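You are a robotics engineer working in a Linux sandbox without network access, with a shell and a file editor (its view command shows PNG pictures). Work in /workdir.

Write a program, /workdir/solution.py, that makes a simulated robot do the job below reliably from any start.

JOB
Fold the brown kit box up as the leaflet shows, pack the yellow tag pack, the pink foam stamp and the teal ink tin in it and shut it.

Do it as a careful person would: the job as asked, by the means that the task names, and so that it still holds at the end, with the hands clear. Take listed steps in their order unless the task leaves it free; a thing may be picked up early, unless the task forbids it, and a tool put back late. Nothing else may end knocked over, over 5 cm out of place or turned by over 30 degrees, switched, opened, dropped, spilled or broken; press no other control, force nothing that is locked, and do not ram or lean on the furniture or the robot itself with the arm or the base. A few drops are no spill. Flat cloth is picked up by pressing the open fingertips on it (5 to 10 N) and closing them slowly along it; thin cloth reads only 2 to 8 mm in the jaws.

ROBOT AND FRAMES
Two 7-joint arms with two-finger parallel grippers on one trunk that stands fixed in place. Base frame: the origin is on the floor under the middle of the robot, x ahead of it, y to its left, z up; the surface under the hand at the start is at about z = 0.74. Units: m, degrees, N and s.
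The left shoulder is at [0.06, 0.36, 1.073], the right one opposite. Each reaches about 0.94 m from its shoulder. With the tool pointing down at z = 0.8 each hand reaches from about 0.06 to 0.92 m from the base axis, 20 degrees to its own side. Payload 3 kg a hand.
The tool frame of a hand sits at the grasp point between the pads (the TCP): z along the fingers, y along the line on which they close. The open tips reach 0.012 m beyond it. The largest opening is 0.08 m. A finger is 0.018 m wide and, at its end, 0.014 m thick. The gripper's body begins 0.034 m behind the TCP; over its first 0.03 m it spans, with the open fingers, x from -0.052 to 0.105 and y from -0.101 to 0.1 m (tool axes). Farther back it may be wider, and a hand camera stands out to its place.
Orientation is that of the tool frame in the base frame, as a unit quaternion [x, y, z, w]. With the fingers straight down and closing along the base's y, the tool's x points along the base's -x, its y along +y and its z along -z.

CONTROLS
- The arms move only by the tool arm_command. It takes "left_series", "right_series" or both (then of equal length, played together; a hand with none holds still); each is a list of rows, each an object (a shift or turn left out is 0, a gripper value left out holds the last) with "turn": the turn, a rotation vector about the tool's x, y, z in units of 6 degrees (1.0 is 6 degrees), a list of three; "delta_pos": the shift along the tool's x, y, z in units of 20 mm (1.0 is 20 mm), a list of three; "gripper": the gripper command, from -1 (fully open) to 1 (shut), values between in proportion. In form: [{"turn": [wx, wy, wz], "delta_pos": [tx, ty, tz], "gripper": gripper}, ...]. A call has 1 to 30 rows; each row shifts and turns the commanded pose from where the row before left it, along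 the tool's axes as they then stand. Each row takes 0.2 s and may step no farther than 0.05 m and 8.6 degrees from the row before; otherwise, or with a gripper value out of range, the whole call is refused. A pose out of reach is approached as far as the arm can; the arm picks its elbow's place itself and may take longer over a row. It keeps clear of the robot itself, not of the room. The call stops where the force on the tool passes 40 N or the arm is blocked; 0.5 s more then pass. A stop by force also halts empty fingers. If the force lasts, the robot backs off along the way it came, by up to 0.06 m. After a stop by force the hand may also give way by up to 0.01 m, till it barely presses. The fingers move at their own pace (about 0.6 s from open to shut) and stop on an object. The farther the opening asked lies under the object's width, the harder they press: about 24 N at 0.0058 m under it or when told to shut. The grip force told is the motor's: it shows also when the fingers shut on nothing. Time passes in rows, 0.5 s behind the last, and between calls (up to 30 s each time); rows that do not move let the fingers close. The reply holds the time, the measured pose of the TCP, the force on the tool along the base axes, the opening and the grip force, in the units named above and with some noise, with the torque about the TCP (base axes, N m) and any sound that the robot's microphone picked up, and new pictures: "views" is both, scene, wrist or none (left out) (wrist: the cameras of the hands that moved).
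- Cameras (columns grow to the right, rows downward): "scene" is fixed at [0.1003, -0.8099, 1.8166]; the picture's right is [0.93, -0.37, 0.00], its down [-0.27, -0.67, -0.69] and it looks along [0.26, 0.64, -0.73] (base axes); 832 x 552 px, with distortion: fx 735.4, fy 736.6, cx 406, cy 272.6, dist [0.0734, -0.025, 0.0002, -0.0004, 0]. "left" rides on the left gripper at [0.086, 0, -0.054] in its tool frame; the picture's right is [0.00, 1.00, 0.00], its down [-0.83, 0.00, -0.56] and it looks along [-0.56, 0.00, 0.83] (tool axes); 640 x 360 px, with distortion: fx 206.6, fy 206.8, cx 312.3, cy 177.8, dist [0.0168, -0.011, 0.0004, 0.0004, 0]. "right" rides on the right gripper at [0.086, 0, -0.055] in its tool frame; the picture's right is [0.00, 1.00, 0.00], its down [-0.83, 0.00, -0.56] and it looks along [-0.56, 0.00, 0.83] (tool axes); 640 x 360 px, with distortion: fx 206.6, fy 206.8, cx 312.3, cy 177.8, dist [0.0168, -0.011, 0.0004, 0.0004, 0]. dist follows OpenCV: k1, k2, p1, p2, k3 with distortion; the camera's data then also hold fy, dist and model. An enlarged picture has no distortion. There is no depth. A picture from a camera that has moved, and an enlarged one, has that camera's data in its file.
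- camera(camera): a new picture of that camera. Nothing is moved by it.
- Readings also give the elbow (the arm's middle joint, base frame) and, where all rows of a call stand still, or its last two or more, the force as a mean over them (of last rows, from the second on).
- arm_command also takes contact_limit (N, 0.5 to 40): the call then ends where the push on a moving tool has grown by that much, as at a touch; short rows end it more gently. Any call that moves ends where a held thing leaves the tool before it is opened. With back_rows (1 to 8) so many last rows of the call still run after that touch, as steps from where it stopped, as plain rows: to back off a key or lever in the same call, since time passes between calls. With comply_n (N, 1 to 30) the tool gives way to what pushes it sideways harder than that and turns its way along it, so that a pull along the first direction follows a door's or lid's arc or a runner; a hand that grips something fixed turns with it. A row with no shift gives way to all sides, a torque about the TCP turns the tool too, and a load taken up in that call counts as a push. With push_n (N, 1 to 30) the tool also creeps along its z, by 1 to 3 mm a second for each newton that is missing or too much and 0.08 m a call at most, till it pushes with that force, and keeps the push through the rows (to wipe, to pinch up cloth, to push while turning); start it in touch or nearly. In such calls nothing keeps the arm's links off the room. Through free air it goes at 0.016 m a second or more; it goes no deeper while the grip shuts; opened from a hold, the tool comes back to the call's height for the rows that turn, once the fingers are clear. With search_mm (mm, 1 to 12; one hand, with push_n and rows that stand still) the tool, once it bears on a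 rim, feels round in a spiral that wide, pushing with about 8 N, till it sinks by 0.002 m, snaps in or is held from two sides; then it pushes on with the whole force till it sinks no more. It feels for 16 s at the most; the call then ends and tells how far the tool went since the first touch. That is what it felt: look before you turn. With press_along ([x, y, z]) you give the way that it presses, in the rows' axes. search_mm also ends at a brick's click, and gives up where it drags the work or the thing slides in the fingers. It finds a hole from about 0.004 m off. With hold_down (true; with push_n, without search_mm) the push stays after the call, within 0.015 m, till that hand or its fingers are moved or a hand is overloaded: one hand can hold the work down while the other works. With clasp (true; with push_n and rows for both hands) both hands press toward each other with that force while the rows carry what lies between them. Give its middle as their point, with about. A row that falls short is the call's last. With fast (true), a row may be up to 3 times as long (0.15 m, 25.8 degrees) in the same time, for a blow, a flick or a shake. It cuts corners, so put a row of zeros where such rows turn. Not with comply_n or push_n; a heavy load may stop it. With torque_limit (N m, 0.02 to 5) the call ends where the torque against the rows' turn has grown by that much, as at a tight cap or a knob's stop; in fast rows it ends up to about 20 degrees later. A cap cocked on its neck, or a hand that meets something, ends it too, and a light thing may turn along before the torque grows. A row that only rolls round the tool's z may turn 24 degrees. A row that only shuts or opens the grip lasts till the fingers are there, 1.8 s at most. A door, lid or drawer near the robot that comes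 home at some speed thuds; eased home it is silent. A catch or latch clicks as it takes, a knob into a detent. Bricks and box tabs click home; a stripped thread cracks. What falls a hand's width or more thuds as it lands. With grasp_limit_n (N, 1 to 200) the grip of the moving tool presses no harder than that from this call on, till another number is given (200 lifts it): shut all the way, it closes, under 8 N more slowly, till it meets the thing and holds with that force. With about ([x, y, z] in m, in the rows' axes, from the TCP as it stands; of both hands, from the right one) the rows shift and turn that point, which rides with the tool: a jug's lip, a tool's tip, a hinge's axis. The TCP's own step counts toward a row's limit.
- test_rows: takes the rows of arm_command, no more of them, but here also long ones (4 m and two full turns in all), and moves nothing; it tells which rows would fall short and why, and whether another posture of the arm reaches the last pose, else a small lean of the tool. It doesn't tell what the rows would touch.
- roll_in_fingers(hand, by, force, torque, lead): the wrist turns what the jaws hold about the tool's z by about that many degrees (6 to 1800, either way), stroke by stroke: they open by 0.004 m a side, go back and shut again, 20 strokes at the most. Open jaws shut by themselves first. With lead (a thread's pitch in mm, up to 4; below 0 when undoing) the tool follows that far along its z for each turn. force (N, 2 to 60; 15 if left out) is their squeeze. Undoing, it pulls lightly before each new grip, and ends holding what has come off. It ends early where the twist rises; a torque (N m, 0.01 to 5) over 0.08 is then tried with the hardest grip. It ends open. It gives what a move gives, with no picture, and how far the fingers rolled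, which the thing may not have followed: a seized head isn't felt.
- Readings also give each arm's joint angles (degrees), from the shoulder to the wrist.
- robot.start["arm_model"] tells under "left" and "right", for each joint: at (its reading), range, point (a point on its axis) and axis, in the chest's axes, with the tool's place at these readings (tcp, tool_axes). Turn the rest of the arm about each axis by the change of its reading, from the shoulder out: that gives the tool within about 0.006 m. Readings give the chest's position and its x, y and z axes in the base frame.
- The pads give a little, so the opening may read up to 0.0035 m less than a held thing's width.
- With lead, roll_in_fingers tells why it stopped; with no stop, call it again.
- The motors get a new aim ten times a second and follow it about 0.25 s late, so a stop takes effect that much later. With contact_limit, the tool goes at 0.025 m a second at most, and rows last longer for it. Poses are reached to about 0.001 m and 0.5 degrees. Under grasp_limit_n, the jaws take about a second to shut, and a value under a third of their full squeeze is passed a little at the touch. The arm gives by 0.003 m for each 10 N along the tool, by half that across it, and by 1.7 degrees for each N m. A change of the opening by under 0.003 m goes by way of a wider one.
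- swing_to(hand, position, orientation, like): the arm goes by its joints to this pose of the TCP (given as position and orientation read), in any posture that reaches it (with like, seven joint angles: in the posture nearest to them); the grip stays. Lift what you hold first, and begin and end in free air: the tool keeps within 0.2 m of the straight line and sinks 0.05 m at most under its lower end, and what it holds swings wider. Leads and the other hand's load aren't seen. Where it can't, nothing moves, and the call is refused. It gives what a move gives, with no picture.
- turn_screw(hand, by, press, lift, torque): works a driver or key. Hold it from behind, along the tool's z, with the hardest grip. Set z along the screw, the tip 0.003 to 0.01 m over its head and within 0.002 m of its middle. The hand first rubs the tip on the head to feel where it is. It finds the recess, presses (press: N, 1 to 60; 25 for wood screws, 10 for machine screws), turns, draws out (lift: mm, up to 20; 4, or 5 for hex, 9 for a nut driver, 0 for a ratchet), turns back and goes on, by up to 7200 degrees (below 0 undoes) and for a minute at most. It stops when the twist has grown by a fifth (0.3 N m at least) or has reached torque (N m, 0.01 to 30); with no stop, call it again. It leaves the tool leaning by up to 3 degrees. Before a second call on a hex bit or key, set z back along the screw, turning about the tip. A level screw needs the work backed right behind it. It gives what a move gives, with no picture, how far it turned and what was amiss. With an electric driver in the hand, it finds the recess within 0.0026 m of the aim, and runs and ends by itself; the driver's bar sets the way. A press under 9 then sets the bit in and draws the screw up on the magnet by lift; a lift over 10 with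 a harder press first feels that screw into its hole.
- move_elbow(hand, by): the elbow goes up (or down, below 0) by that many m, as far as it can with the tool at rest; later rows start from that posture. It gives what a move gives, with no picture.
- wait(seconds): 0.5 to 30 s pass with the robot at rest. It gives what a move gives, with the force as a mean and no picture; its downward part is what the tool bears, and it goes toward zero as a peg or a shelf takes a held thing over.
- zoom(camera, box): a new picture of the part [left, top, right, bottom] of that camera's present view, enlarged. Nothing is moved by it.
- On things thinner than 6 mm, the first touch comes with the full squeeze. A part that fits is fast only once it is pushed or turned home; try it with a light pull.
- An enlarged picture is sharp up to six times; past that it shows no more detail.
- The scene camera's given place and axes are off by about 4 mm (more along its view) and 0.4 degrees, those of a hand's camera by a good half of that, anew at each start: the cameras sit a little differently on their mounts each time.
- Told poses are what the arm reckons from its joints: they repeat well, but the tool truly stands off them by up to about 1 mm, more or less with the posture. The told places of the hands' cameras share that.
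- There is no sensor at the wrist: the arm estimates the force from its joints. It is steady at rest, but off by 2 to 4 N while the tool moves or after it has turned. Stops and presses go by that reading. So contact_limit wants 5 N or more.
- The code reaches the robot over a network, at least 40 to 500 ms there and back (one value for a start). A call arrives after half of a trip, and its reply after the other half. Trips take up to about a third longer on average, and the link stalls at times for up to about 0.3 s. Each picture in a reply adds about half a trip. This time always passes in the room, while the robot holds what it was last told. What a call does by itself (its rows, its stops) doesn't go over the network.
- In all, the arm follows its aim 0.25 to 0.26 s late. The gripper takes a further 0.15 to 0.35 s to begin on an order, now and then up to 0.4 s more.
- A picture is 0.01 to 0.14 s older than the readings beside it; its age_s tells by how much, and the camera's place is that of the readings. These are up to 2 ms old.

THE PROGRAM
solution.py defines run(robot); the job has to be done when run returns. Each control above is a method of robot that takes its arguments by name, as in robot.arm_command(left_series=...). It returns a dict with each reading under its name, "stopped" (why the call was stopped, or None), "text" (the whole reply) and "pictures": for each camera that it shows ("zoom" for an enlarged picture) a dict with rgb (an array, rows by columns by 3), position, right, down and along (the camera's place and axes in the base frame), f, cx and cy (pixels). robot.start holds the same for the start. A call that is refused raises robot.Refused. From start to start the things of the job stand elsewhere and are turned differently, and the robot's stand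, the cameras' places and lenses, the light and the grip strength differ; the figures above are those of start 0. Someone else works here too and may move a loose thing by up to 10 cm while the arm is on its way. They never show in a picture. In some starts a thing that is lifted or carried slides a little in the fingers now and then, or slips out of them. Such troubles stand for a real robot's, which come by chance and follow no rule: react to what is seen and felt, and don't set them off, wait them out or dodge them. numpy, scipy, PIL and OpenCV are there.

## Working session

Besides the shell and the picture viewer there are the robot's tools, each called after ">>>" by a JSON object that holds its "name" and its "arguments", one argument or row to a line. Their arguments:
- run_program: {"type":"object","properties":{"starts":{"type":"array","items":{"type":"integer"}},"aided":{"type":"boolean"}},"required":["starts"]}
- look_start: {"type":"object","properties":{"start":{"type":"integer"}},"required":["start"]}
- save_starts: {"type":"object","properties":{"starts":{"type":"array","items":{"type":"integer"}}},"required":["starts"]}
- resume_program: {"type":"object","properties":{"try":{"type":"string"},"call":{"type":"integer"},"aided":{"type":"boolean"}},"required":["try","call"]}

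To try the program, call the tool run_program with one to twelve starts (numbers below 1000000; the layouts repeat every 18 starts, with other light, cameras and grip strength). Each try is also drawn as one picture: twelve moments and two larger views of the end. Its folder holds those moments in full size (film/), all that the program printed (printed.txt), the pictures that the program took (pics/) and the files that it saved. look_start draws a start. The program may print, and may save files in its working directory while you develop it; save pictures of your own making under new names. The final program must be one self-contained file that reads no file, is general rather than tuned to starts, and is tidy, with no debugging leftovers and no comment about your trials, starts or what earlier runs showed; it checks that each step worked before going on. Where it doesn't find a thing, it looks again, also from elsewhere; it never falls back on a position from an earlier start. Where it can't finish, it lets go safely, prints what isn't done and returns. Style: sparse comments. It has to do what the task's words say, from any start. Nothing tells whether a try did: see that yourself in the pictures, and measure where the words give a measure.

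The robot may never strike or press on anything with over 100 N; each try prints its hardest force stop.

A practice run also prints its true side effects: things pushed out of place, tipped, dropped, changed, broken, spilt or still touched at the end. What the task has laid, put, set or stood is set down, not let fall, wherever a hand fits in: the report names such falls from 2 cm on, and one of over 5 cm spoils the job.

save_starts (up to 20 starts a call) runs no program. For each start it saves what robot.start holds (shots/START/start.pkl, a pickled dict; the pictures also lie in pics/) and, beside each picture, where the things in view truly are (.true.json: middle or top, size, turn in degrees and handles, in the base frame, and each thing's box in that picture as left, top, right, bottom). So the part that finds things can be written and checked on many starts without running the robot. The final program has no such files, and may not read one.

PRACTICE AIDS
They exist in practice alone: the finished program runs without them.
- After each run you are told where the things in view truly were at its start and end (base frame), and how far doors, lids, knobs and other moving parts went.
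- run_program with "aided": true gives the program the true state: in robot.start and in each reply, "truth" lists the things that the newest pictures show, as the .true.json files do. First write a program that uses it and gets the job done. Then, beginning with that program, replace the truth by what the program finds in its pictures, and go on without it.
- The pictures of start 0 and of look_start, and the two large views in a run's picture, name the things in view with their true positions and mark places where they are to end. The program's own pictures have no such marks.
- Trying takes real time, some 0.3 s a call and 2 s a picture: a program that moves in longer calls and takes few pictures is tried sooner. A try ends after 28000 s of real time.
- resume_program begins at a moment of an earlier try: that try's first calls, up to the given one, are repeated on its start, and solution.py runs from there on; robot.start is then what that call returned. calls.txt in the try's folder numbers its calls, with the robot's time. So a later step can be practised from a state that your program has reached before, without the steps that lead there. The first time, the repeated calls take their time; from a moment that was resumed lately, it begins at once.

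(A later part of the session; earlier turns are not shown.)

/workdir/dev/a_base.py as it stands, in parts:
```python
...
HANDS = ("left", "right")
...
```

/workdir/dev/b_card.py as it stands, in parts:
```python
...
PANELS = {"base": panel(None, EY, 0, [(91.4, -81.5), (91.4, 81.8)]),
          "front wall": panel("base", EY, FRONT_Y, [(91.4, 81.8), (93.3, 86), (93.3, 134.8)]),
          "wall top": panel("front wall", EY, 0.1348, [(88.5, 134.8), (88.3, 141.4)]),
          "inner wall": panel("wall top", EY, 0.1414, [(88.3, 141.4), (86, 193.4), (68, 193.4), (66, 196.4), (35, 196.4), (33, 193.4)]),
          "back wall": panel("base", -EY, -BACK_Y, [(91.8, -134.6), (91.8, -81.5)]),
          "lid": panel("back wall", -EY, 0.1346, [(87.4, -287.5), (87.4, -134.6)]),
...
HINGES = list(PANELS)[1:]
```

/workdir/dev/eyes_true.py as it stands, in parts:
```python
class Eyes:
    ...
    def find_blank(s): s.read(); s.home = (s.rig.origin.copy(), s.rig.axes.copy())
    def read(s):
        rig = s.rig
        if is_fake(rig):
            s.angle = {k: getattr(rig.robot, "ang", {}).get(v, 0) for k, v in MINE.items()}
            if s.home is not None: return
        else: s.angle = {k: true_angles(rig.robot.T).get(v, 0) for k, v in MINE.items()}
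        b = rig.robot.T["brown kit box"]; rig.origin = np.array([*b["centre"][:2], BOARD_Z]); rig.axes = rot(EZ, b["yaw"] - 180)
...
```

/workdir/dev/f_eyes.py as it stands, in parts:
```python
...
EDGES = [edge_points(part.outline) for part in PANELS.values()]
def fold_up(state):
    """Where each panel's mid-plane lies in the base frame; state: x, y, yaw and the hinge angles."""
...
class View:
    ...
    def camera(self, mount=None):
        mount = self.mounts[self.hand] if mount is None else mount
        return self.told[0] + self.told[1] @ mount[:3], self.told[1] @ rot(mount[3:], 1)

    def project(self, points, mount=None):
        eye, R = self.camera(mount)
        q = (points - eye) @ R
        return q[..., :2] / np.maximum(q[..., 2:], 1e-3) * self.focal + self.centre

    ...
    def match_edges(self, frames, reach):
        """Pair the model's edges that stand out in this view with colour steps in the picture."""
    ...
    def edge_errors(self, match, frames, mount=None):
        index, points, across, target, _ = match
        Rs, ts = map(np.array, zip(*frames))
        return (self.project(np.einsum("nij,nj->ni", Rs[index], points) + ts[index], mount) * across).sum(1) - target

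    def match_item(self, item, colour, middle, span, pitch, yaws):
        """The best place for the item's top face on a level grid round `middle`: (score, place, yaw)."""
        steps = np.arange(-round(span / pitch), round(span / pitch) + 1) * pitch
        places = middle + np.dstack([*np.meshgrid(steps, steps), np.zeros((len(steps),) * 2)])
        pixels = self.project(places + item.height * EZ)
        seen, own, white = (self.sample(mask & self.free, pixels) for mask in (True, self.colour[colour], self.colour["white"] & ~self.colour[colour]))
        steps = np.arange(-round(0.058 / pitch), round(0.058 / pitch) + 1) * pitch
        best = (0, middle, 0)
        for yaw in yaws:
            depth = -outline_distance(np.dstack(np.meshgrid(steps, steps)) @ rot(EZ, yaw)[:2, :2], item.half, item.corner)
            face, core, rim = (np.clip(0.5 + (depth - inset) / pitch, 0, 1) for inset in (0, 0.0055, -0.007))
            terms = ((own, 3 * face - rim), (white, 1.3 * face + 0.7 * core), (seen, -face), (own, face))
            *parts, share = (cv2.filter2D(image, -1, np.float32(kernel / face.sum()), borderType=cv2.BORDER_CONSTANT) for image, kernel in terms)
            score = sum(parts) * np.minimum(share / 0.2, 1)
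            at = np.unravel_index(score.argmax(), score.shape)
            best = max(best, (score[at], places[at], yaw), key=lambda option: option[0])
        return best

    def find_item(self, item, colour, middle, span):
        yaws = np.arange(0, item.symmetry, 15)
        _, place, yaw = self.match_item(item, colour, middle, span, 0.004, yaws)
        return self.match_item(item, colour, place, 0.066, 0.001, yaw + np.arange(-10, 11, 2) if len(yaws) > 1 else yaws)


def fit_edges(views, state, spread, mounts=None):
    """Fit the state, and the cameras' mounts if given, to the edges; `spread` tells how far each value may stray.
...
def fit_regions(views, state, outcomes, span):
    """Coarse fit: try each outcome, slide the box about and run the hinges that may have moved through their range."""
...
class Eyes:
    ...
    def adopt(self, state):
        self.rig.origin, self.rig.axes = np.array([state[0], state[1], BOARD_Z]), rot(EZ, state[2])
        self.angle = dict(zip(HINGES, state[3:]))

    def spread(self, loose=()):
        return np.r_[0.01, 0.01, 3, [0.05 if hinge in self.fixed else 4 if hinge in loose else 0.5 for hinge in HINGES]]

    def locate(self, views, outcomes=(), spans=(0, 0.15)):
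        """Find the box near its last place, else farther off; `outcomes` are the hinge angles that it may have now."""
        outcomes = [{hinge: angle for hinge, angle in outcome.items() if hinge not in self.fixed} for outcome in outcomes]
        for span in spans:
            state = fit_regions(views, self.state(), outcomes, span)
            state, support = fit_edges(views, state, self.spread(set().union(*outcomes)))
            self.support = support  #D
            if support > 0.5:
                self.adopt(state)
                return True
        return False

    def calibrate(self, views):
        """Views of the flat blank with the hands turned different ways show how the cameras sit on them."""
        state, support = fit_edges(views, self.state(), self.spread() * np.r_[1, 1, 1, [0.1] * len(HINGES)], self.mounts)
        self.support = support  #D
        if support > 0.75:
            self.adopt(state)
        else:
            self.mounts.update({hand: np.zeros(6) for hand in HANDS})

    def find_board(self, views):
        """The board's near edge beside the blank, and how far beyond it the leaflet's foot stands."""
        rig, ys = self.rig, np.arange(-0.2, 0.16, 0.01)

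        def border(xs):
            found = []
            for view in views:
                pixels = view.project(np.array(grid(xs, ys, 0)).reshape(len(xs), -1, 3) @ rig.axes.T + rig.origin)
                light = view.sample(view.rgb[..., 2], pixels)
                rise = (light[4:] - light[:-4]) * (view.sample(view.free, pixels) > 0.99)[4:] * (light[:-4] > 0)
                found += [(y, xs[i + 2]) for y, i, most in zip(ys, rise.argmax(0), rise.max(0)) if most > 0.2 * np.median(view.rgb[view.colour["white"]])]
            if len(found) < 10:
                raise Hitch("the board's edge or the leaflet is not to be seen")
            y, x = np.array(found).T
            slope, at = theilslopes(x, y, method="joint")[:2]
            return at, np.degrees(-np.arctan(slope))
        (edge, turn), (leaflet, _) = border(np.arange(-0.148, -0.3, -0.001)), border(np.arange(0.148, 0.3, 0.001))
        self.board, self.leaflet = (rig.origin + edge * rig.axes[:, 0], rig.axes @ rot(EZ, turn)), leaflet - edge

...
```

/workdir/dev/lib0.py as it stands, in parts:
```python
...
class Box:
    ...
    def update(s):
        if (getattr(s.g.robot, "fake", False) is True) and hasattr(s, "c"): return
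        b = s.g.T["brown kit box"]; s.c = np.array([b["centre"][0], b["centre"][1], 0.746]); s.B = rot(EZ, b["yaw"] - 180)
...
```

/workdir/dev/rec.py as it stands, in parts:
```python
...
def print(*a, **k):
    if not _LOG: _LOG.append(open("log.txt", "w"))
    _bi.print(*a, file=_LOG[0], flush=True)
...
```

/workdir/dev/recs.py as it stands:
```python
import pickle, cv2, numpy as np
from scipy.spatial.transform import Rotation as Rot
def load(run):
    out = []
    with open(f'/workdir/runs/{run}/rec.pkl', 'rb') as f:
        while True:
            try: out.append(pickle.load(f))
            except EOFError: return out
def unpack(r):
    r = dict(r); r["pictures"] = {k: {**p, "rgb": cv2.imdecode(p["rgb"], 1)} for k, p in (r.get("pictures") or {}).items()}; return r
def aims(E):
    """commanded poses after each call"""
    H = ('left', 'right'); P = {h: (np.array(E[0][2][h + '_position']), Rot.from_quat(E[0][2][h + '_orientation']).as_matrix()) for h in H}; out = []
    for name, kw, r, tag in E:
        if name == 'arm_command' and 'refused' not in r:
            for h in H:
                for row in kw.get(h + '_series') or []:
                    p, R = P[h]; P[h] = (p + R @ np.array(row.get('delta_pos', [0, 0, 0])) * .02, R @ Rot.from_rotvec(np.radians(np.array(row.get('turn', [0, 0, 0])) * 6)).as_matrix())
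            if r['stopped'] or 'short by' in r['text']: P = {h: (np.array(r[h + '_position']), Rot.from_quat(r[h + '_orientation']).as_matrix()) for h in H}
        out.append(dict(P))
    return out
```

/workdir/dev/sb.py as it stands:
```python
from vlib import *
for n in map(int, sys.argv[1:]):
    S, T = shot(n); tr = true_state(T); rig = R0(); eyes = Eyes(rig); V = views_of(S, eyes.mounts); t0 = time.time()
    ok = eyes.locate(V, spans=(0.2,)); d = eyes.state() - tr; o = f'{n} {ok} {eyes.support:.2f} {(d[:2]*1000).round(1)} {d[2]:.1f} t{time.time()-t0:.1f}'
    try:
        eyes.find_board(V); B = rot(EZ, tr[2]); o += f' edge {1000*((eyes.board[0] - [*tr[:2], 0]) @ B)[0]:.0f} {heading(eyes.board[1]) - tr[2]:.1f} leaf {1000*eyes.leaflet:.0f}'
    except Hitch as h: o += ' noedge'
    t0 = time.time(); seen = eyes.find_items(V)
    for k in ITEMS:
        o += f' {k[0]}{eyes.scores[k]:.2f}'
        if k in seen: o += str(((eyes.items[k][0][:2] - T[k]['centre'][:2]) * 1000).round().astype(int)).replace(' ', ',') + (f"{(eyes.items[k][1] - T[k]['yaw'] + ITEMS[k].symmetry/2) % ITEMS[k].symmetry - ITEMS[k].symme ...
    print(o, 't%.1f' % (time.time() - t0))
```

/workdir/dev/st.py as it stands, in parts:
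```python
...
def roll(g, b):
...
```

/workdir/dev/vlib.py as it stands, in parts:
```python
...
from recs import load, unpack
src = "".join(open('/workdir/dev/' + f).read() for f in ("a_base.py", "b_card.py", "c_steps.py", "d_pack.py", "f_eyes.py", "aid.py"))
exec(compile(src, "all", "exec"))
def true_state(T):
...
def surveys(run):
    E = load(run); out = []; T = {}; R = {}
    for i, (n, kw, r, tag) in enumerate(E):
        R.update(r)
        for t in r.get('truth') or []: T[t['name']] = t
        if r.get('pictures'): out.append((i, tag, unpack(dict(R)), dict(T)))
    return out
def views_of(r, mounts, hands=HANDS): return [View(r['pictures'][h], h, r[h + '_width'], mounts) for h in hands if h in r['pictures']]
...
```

```bash
cd /workdir/dev
python3 - <<'E'
s=open('f_eyes.py').read()
s=s.replace('''        steps = np.arange(-round(0.058 / pitch), round(0.058 / pitch) + 1) * pitch
''','''        disc = cv2.getStructuringElement(cv2.MORPH_ELLIPSE, (2 * round(0.022 / pitch) + 1,) * 2)
        white = np.minimum(white, cv2.morphologyEx(np.float32(own > 0.3), cv2.MORPH_CLOSE, disc))       # labels, not the table
        steps = np.arange(-round(0.058 / pitch), round(0.058 / pitch) + 1) * pitch
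''')
s=s.replace("place, 0.066, 0.001","place, 0.08, 0.001")
a=s.index("    def calibrate(self, views):"); b=s.index("    def find_board")
s=s[:a]+'''    def find_blank(self, views, span):
        """Views of the flat blank with the hands turned different ways also show how the cameras sit on them."""
        self.mounts.update({hand: np.zeros(6) for hand in HANDS})
        state = fit_regions(views, self.state(), [], span)
        state, support = fit_edges(views, state, np.r_[0.01, 0.01, 3, [0.05] * len(HINGES)], self.mounts)
        self.support = support  #D
        if support > 0.7:
            self.adopt(state)
        return support > 0.7

'''+s[b:]
a=s.index("    def spread(self"); b=s.index("    def locate")
s=s[:a]+s[b:]
s=s.replace('''        for span in spans:
            state = fit_regions(views, self.state(), outcomes, span)
            state, support = fit_edges(views, state, self.spread(set().union(*outcomes)))
''','''        spread = [0.05 if hinge in self.fixed else 4 if any(hinge in outcome for outcome in outcomes) else 0.5 for hinge in HINGES]
        for span in spans:
            state = fit_regions(views, self.state(), outcomes, span)
            state, support = fit_edges(views, state, np.r_[0.01, 0.01, 3, spread])
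''')
open('f_eyes.py','w').write(s)
s=open('sb.py').read().replace("eyes.locate(V, spans=(0.2,))","eyes.find_blank(V, 0.2)")
open('sb.py','w').write(s)
E
export OMP_NUM_THREADS=1; (python3 sb.py $(seq 0 17) > /tmp/a.txt 2>&1 & python3 sb.py $(seq 100 119) > /tmp/b.txt 2>&1; wait); cat /tmp/a.txt /tmp/b.txt | sed 's/edge.*leaf ...//; s/ t[0-9]\.[0-9]$//'
```

```text
0 True 0.90 [-1.5 -2.7] -0.0 t1.4  y0.70[-1,,0]-2 p0.71[-1,-1]1 t0.72[-8,-1]
1 True 0.89 [-1.7 -2.3] -0.3 t1.3  y0.69[,0,-3]-1 p0.72[0,0]-1 t0.88[0,1]
2 True 0.92 [-1.  -2.2] 0.1 t1.1  y0.66[-1,-3]-3 p0.76[,0,-2]1 t0.74[-1,-2]
3 True 0.92 [ 0.6 -2.6] 0.4 t1.3  y0.65[1,1]-1 p0.74[,1,-1]0 t0.80[0,0]
4 True 0.91 [-0.3 -1.1] 0.3 t1.4  y0.72[-1,-1]0 p0.70[-1,-1]1 t0.67[-10,,-4]
5 True 0.90 [ 0.3 -2.9] 0.0 t1.6 noedge y0.69[,0,-3]-1 p0.75[,1,-1]0 t0.90[-1,-3]
6 True 0.89 [ 0.4 -1.9] 0.0 t1.5  y0.70[,1,-1]-1 p0.71[,0,-1]1 t0.84[-1,-2]
7 True 0.90 [ 1.8 -6.3] -0.2 t1.4  y0.68[,2,-6]0 p0.78[,4,-5]-1 t0.76[,3,-5]
8 True 0.91 [ 1.1 -2.2] 0.2 t1.4  y0.66[0,1]-2 p0.82[0,0]-1 t0.82[,0,-1]
9 True 0.93 [-0.2 -1.1] -0.1 t1.2  y0.61[0,0]0 p0.74[0,0]1 t0.71[0,0]
10 True 0.91 [-1.2 -1.8] -0.1 t1.6 noedge y0.64[-1,,0]-1 p0.78[1,0]-2 t0.80[0,1]
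11 True 0.89 [ 2.7 -1.1] 0.0 t1.6  y0.58[2,1]-2 p0.55[5,1]0 t0.75[,2,-1]
12 True 0.87 [ 2.8 -0. ] -0.2 t1.5  y0.71[0,1]-2 p0.55[,2,-2]-1 t0.73[3,0]
13 True 0.90 [ 3.5 -0.8] 0.2 t1.3  y0.63[3,0]0 p0.62[3,1]0 t0.70[,2,-1]
14 True 0.92 [-3.3 -2.5] -0.1 t1.4  y0.71[-5,-1]-1 p0.70[-3,-2]0 t0.62[-11,,-6]
15 True 0.88 [-0.  -1.3] 0.1 t1.6  y0.67[0,0]-1 p0.73[-1,,0]0 t0.67[-3,,0]
16 True 0.90 [-0.8 -3.5] -0.1 t1.6  y0.64[-2,-4]0 p0.58[-6,-3]3 t0.76[-8,-2]
17 True 0.91 [-0.4 -1.7] -0.2 t1.3 noedge y0.59[-1,,0]0 p0.72[,0,-1]0 t0.72[,0,-1]
100 True 0.92 [ 0.9 -0.9] 0.0 t1.6  y0.61[1,1]-1 p0.77[0,0]0 t0.87[,2,-1]
101 True 0.88 [ 0.3 -3.2] 0.4 t1.6  y0.60[-1,-2]0 p0.68[-1,-2]0 t0.72[-1,-3]
102 True 0.91 [-1.5 -1.4] -0.1 t1.4  y0.75[-4,-2]0 p0.57[-2,-2]-3 t0.78[-1,-1]
103 True 0.87 [2.4 1.6] 0.3 t1.5  y0.67[2,3]-2 p0.70[2,2]0 t0.73[,-4,-13]
104 True 0.91 [ 3.9 -1.7] 0.0 t1.4  y0.75[,3,-1]-1 p0.70[,3,-1]0 t0.00
105 True 0.94 [-0.4 -2.6] 0.1 t1.4  y0.67[0,0]-1 p0.78[-1,-1]0 t0.69[,-8,-15]
106 True 0.89 [-1.1 -0.8] 0.2 t1.5  y0.69[-3,,0]-2 p0.38 t0.59[-13,,-6]
107 True 0.89 [1.8 0. ] 0.1 t1.2 noedge y0.68[2,2]0 p0.74[1,2]0 t0.70[2,2]
108 True 0.88 [ 2.6 -3.8] -0.1 t1.3  y0.67[,3,-4]-2 p0.72[,4,-2]-1 t0.57[-3,-7]
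109 True 0.92 [-1.5 -1.1] 0.2 t1.6  y0.68[-2,,0]-1 p0.63[-3,,1]-1 t0.77[-2,,1]
110 True 0.93 [ 0.9 -0.8] -0.0 t1.4 noedge y0.65[1,0]-1 p0.78[2,0]1 t0.86[1,1]
111 True 0.93 [-0.1 -2.2] 0.0 t1.3  y0.67[-2,-2]0 p0.68[,0,-1]0 t0.81[,0,-1]
112 True 0.89 [-2.  -3.1] 0.2 t1.4  y0.71[-1,-2]-2 p0.62[,0,-3]-1 t0.72[,-4,-17]
113 True 0.91 [-0.2 -2.8] -0.1 t1.7  y0.68[,1,-3]-1 p0.72[,1,-2]0 t0.89[-3,-4]
114 True 0.91 [-2.7 -0. ] 0.0 t1.6  y0.65[-3,,0]-1 p0.58[-1,,5]-1 t0.76[-3,,3]
115 True 0.93 [ 5.3 -1.1] 0.2 t1.5  y0.68[3,2]0 p0.81[5,1]-1 t0.78[4,1]
116 True 0.87 [ 1.3 -2.7] 0.1 t1.6  y0.62[,1,-4]0 p0.77[,1,-4]-1 t0.80[,0,-2]
117 True 0.87 [-1.4 -2.5] 0.0 t1.5  y0.64[-1,,0]-2 p0.70[-3,-1]1 t0.64[-2,,0]
118 True 0.92 [ 1.4 -2.1] -0.1 t1.5  y0.65[2,0]-1 p0.10 t0.88[3,0]
119 True 0.94 [-2.2 -3.8] 0.2 t1.5 noedge y0.68[-3,-3]0 p0.63[-3,-2]0 t0.82[-3,-2]
```

```bash
cd /workdir/dev
cat > t.py <<'E'
from vlib import *
import collections
acc = collections.defaultdict(list); names = list(PANELS)
def collect(V, s):
    F = fold_up(s)
    for v in V:
        m = v.match_edges(F, 3); e = -v.edge_errors(m, F); eye = v.camera()[0]
        for idx, p, a, w, ee in zip(m[0], m[1], m[2], m[4], e):
            if w == 0 or abs(ee) > 2.5: continue
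            P, N = EDGES[idx]; j = np.linalg.norm(P[:, :2] - p[:2], axis=1).argmin(); R, t = F[idx]
            g = (v.project((p + .001 * N[j]) @ R.T + t) - v.project(p @ R.T + t)) @ a
            if g < .4: continue
            O = PANELS[names[idx]].outline; seg = np.argmin([abs(np.linalg.norm(p[:2] - x) + np.linalg.norm(p[:2] - y) - np.linalg.norm(x - y)) for x, y in zip(O, np.roll(O, -1, 0))])
            acc[names[idx], seg, p[2] == 0].append(ee / g)
for run in ('051_start0', '051_start2', '051_start7', '051_start11', '051_start14', '051_start16', '052_start8', '052_start16'):
    S = surveys(run); M = {h: np.zeros(6) for h in HANDS}
    sv = [x for x in S if x[1] == 'shove>']
    if not sv: continue
    # mounts from truth poses
    sets = [(views_of(x[2], M), true_state(x[3])) for x in (S[0], S[1], sv[0])]
    for reach in (6, 4, 3):
        ms = [[v.match_edges(fold_up(s), reach) for v in V] for V, s in sets]
        def err(x):
            mm = dict(zip(HANDS, (x * np.tile([.0015] * 3 + [.2] * 3, 2)).reshape(2, 6)))
            return np.concatenate([m[-1] * np.arctan(v.edge_errors(m, fold_up(s), mm[v.hand])) / 1.5 for (V, s), mk in zip(sets, ms) for v, m in zip(V, mk)] + [x])
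        x = least_squares(err, np.zeros(12)).x; M.update(zip(HANDS, (x * np.tile([.0015] * 3 + [.2] * 3, 2)).reshape(2, 6)))
    print(run, [(M[h] * (1000, 1000, 1000, 1, 1, 1)).round(1) for h in M], err(x)[:-12].std().round(2))
    for V, s in sets: collect(V, s)
for k in sorted(set(k[:2] for k in acc)):
    O = PANELS[k[0]].outline; print(k[0], (O[k[1]] * 1000).round(1), (O[(k[1] + 1) % len(O)] * 1000).round(1), *[f'{"rim" if r else "top"} n={len(acc[k + (r,)])} {np.median(acc[k + (r,)]):+.2f}' for r in (False, True) if len(acc[k + (r,)]) > 10]) if max(len(acc[k + (r,)]) for r in (False, True)) > 25 else 0
E
python3 t.py
```

```text
051_start0 [array([ 1. , -1.4,  1.9, -0.3, -0.1, -0. ]), array([-0.6,  0.9,  4.7,  0.1,  0.1,  0.1])] 0.21
051_start2 [array([ 1.1,  0.7, -3. , -0. ,  0.1, -0.1]), array([ 2. ,  0.7,  0.5, -0.2, -0.1,  0.1])] 0.21
051_start7 [array([ 4.9, -2.6, -3.9, -0.1,  0.5, -0.2]), array([ 0.6, -2. ,  0.4, -0. , -0. ,  0.1])] 0.19
051_start11 [array([-0.8, -1.2, -3.3, -0.1, -0. , -0.1]), array([ 1.3,  1.1, -5.5,  0.1, -0.1, -0. ])] 0.19
051_start14 [array([-0.9, -1.2,  0.2, -0.1,  0.1, -0. ]), array([-0.3,  4.4,  2.6, -0.2,  0.2, -0.1])] 0.17
051_start16 [array([ 1.1,  2.1,  0.5, -0.4,  0.2, -0.1]), array([ 0.7,  0.2, -1.2,  0.1,  0.1, -0.1])] 0.18
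052_start8 [array([ 0.4, -1.6,  0.8, -0.2,  0.1,  0. ]), array([-1.5, -2.5, -0.3,  0.1,  0.2,  0.1])] 0.18
052_start16 [array([ 1. ,  2. ,  0.6, -0.4,  0.1, -0.2]), array([ 0.5,  0. , -1.3,  0. ,  0.2, -0.1])] 0.18
far back ear [143. -78.] [ 143. -119.] top n=183 +0.04
far back ear [ 143. -119.] [ 133. -139.] top n=65 +0.09
far back ear [ 133. -139.] [  95.5 -139. ] top n=82 +0.35 rim n=84 +0.04
far front ear [143.  78.] [143. 119.] top n=191 -0.09
far front ear [143. 119.] [133. 139.] top n=64 -0.62
far front ear [133. 139.] [ 95.5 139. ] top n=87 -0.30 rim n=123 -0.65
far side [145. -78.] [145.  78.] top n=795 -0.08
far wing [  87.4 -283. ] [ 132.7 -266. ] top n=129 -0.16
far wing [ 132.7 -266. ] [ 132.7 -192. ] top n=437 -0.04
far wing [ 132.7 -192. ] [ 123.5 -174. ] top n=119 +0.05 rim n=18 -0.32
far wing [ 123.5 -174. ] [ 115. -160.] top n=66 -0.11 rim n=40 -0.25
far wing [ 115. -160.] [ 105. -150.] top n=38 +0.22 rim n=41 -0.83
far wing [ 105. -150.] [  96.5 -144.5] top n=32 +0.35
flap [  70. -335.] [  82. -291.] top n=112 +0.38
flap [ -82. -291.] [ -70. -335.] top n=24 +0.25 rim n=49 +0.71
flap [ -70. -335.] [  70. -335.] top n=319 -0.63
front wall [ 93.3 134.8] [-93.3 134.8] top n=24 +0.78 rim n=30 +0.70
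inner wall [ 88.3 141.4] [ 86.  193.4] top n=315 +0.23
inner wall [ 86.  193.4] [ 68.  193.4] top n=41 -0.21 rim n=60 -0.55
inner wall [ 66.  196.4] [ 35.  196.4] top n=90 -0.33 rim n=122 -0.61
inner wall [ 33.  193.4] [-33.  193.4] top n=164 -0.14 rim n=248 -0.53
inner wall [-35.  196.4] [-66.  196.4] top n=37 -0.39 rim n=108 -0.36
inner wall [-68.  193.4] [-86.  193.4] top n=19 -0.06 rim n=35 -0.24
inner wall [-86.  193.4] [-88.3 141.4] top n=150 +0.28 rim n=130 +0.22
lid [  87.4 -287.5] [  87.4 -134.6] top n=66 +0.68
lid [ -87.4 -134.6] [ -87.4 -287.5] top n=43 +0.93 rim n=13 +1.03
lid [ -87.4 -287.5] [  87.4 -287.5] top n=26 +2.40
near back ear [-143.  -78.] [-143. -119.] top n=64 +0.17 rim n=60 +0.07
near back ear [-143. -119.] [-133. -139.] top n=37 -0.16 rim n=19 +0.21
near back ear [-133. -139.] [ -95.5 -139. ] top n=41 +0.26 rim n=39 -1.59
near front ear [-143.   78.] [-143.  119.] top n=91 -0.47 rim n=91 -0.18
near front ear [-143.  119.] [-133.  139.] top n=45 -0.33 rim n=27 -1.07
near front ear [-133.  139.] [-95.5 139. ] top n=39 -0.25 rim n=99 -0.89
near side [-145.  -78.] [-145.   78.] top n=336 -0.20 rim n=298 -0.23
near wing [ -87.4 -283. ] [-132.7 -266. ] top n=94 -0.30
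near wing [-132.7 -266. ] [-132.7 -192. ] top n=228 -0.16 rim n=76 -0.17
near wing [-132.7 -192. ] [-123.5 -174. ] top n=28 +0.47 rim n=48 +0.37
near wing [-123.5 -174. ] [-115. -160.] top n=19 +0.09 rim n=38 -0.30
near wing [-115. -160.] [-105. -150.] top n=12 +0.20 rim n=30 -0.37
```

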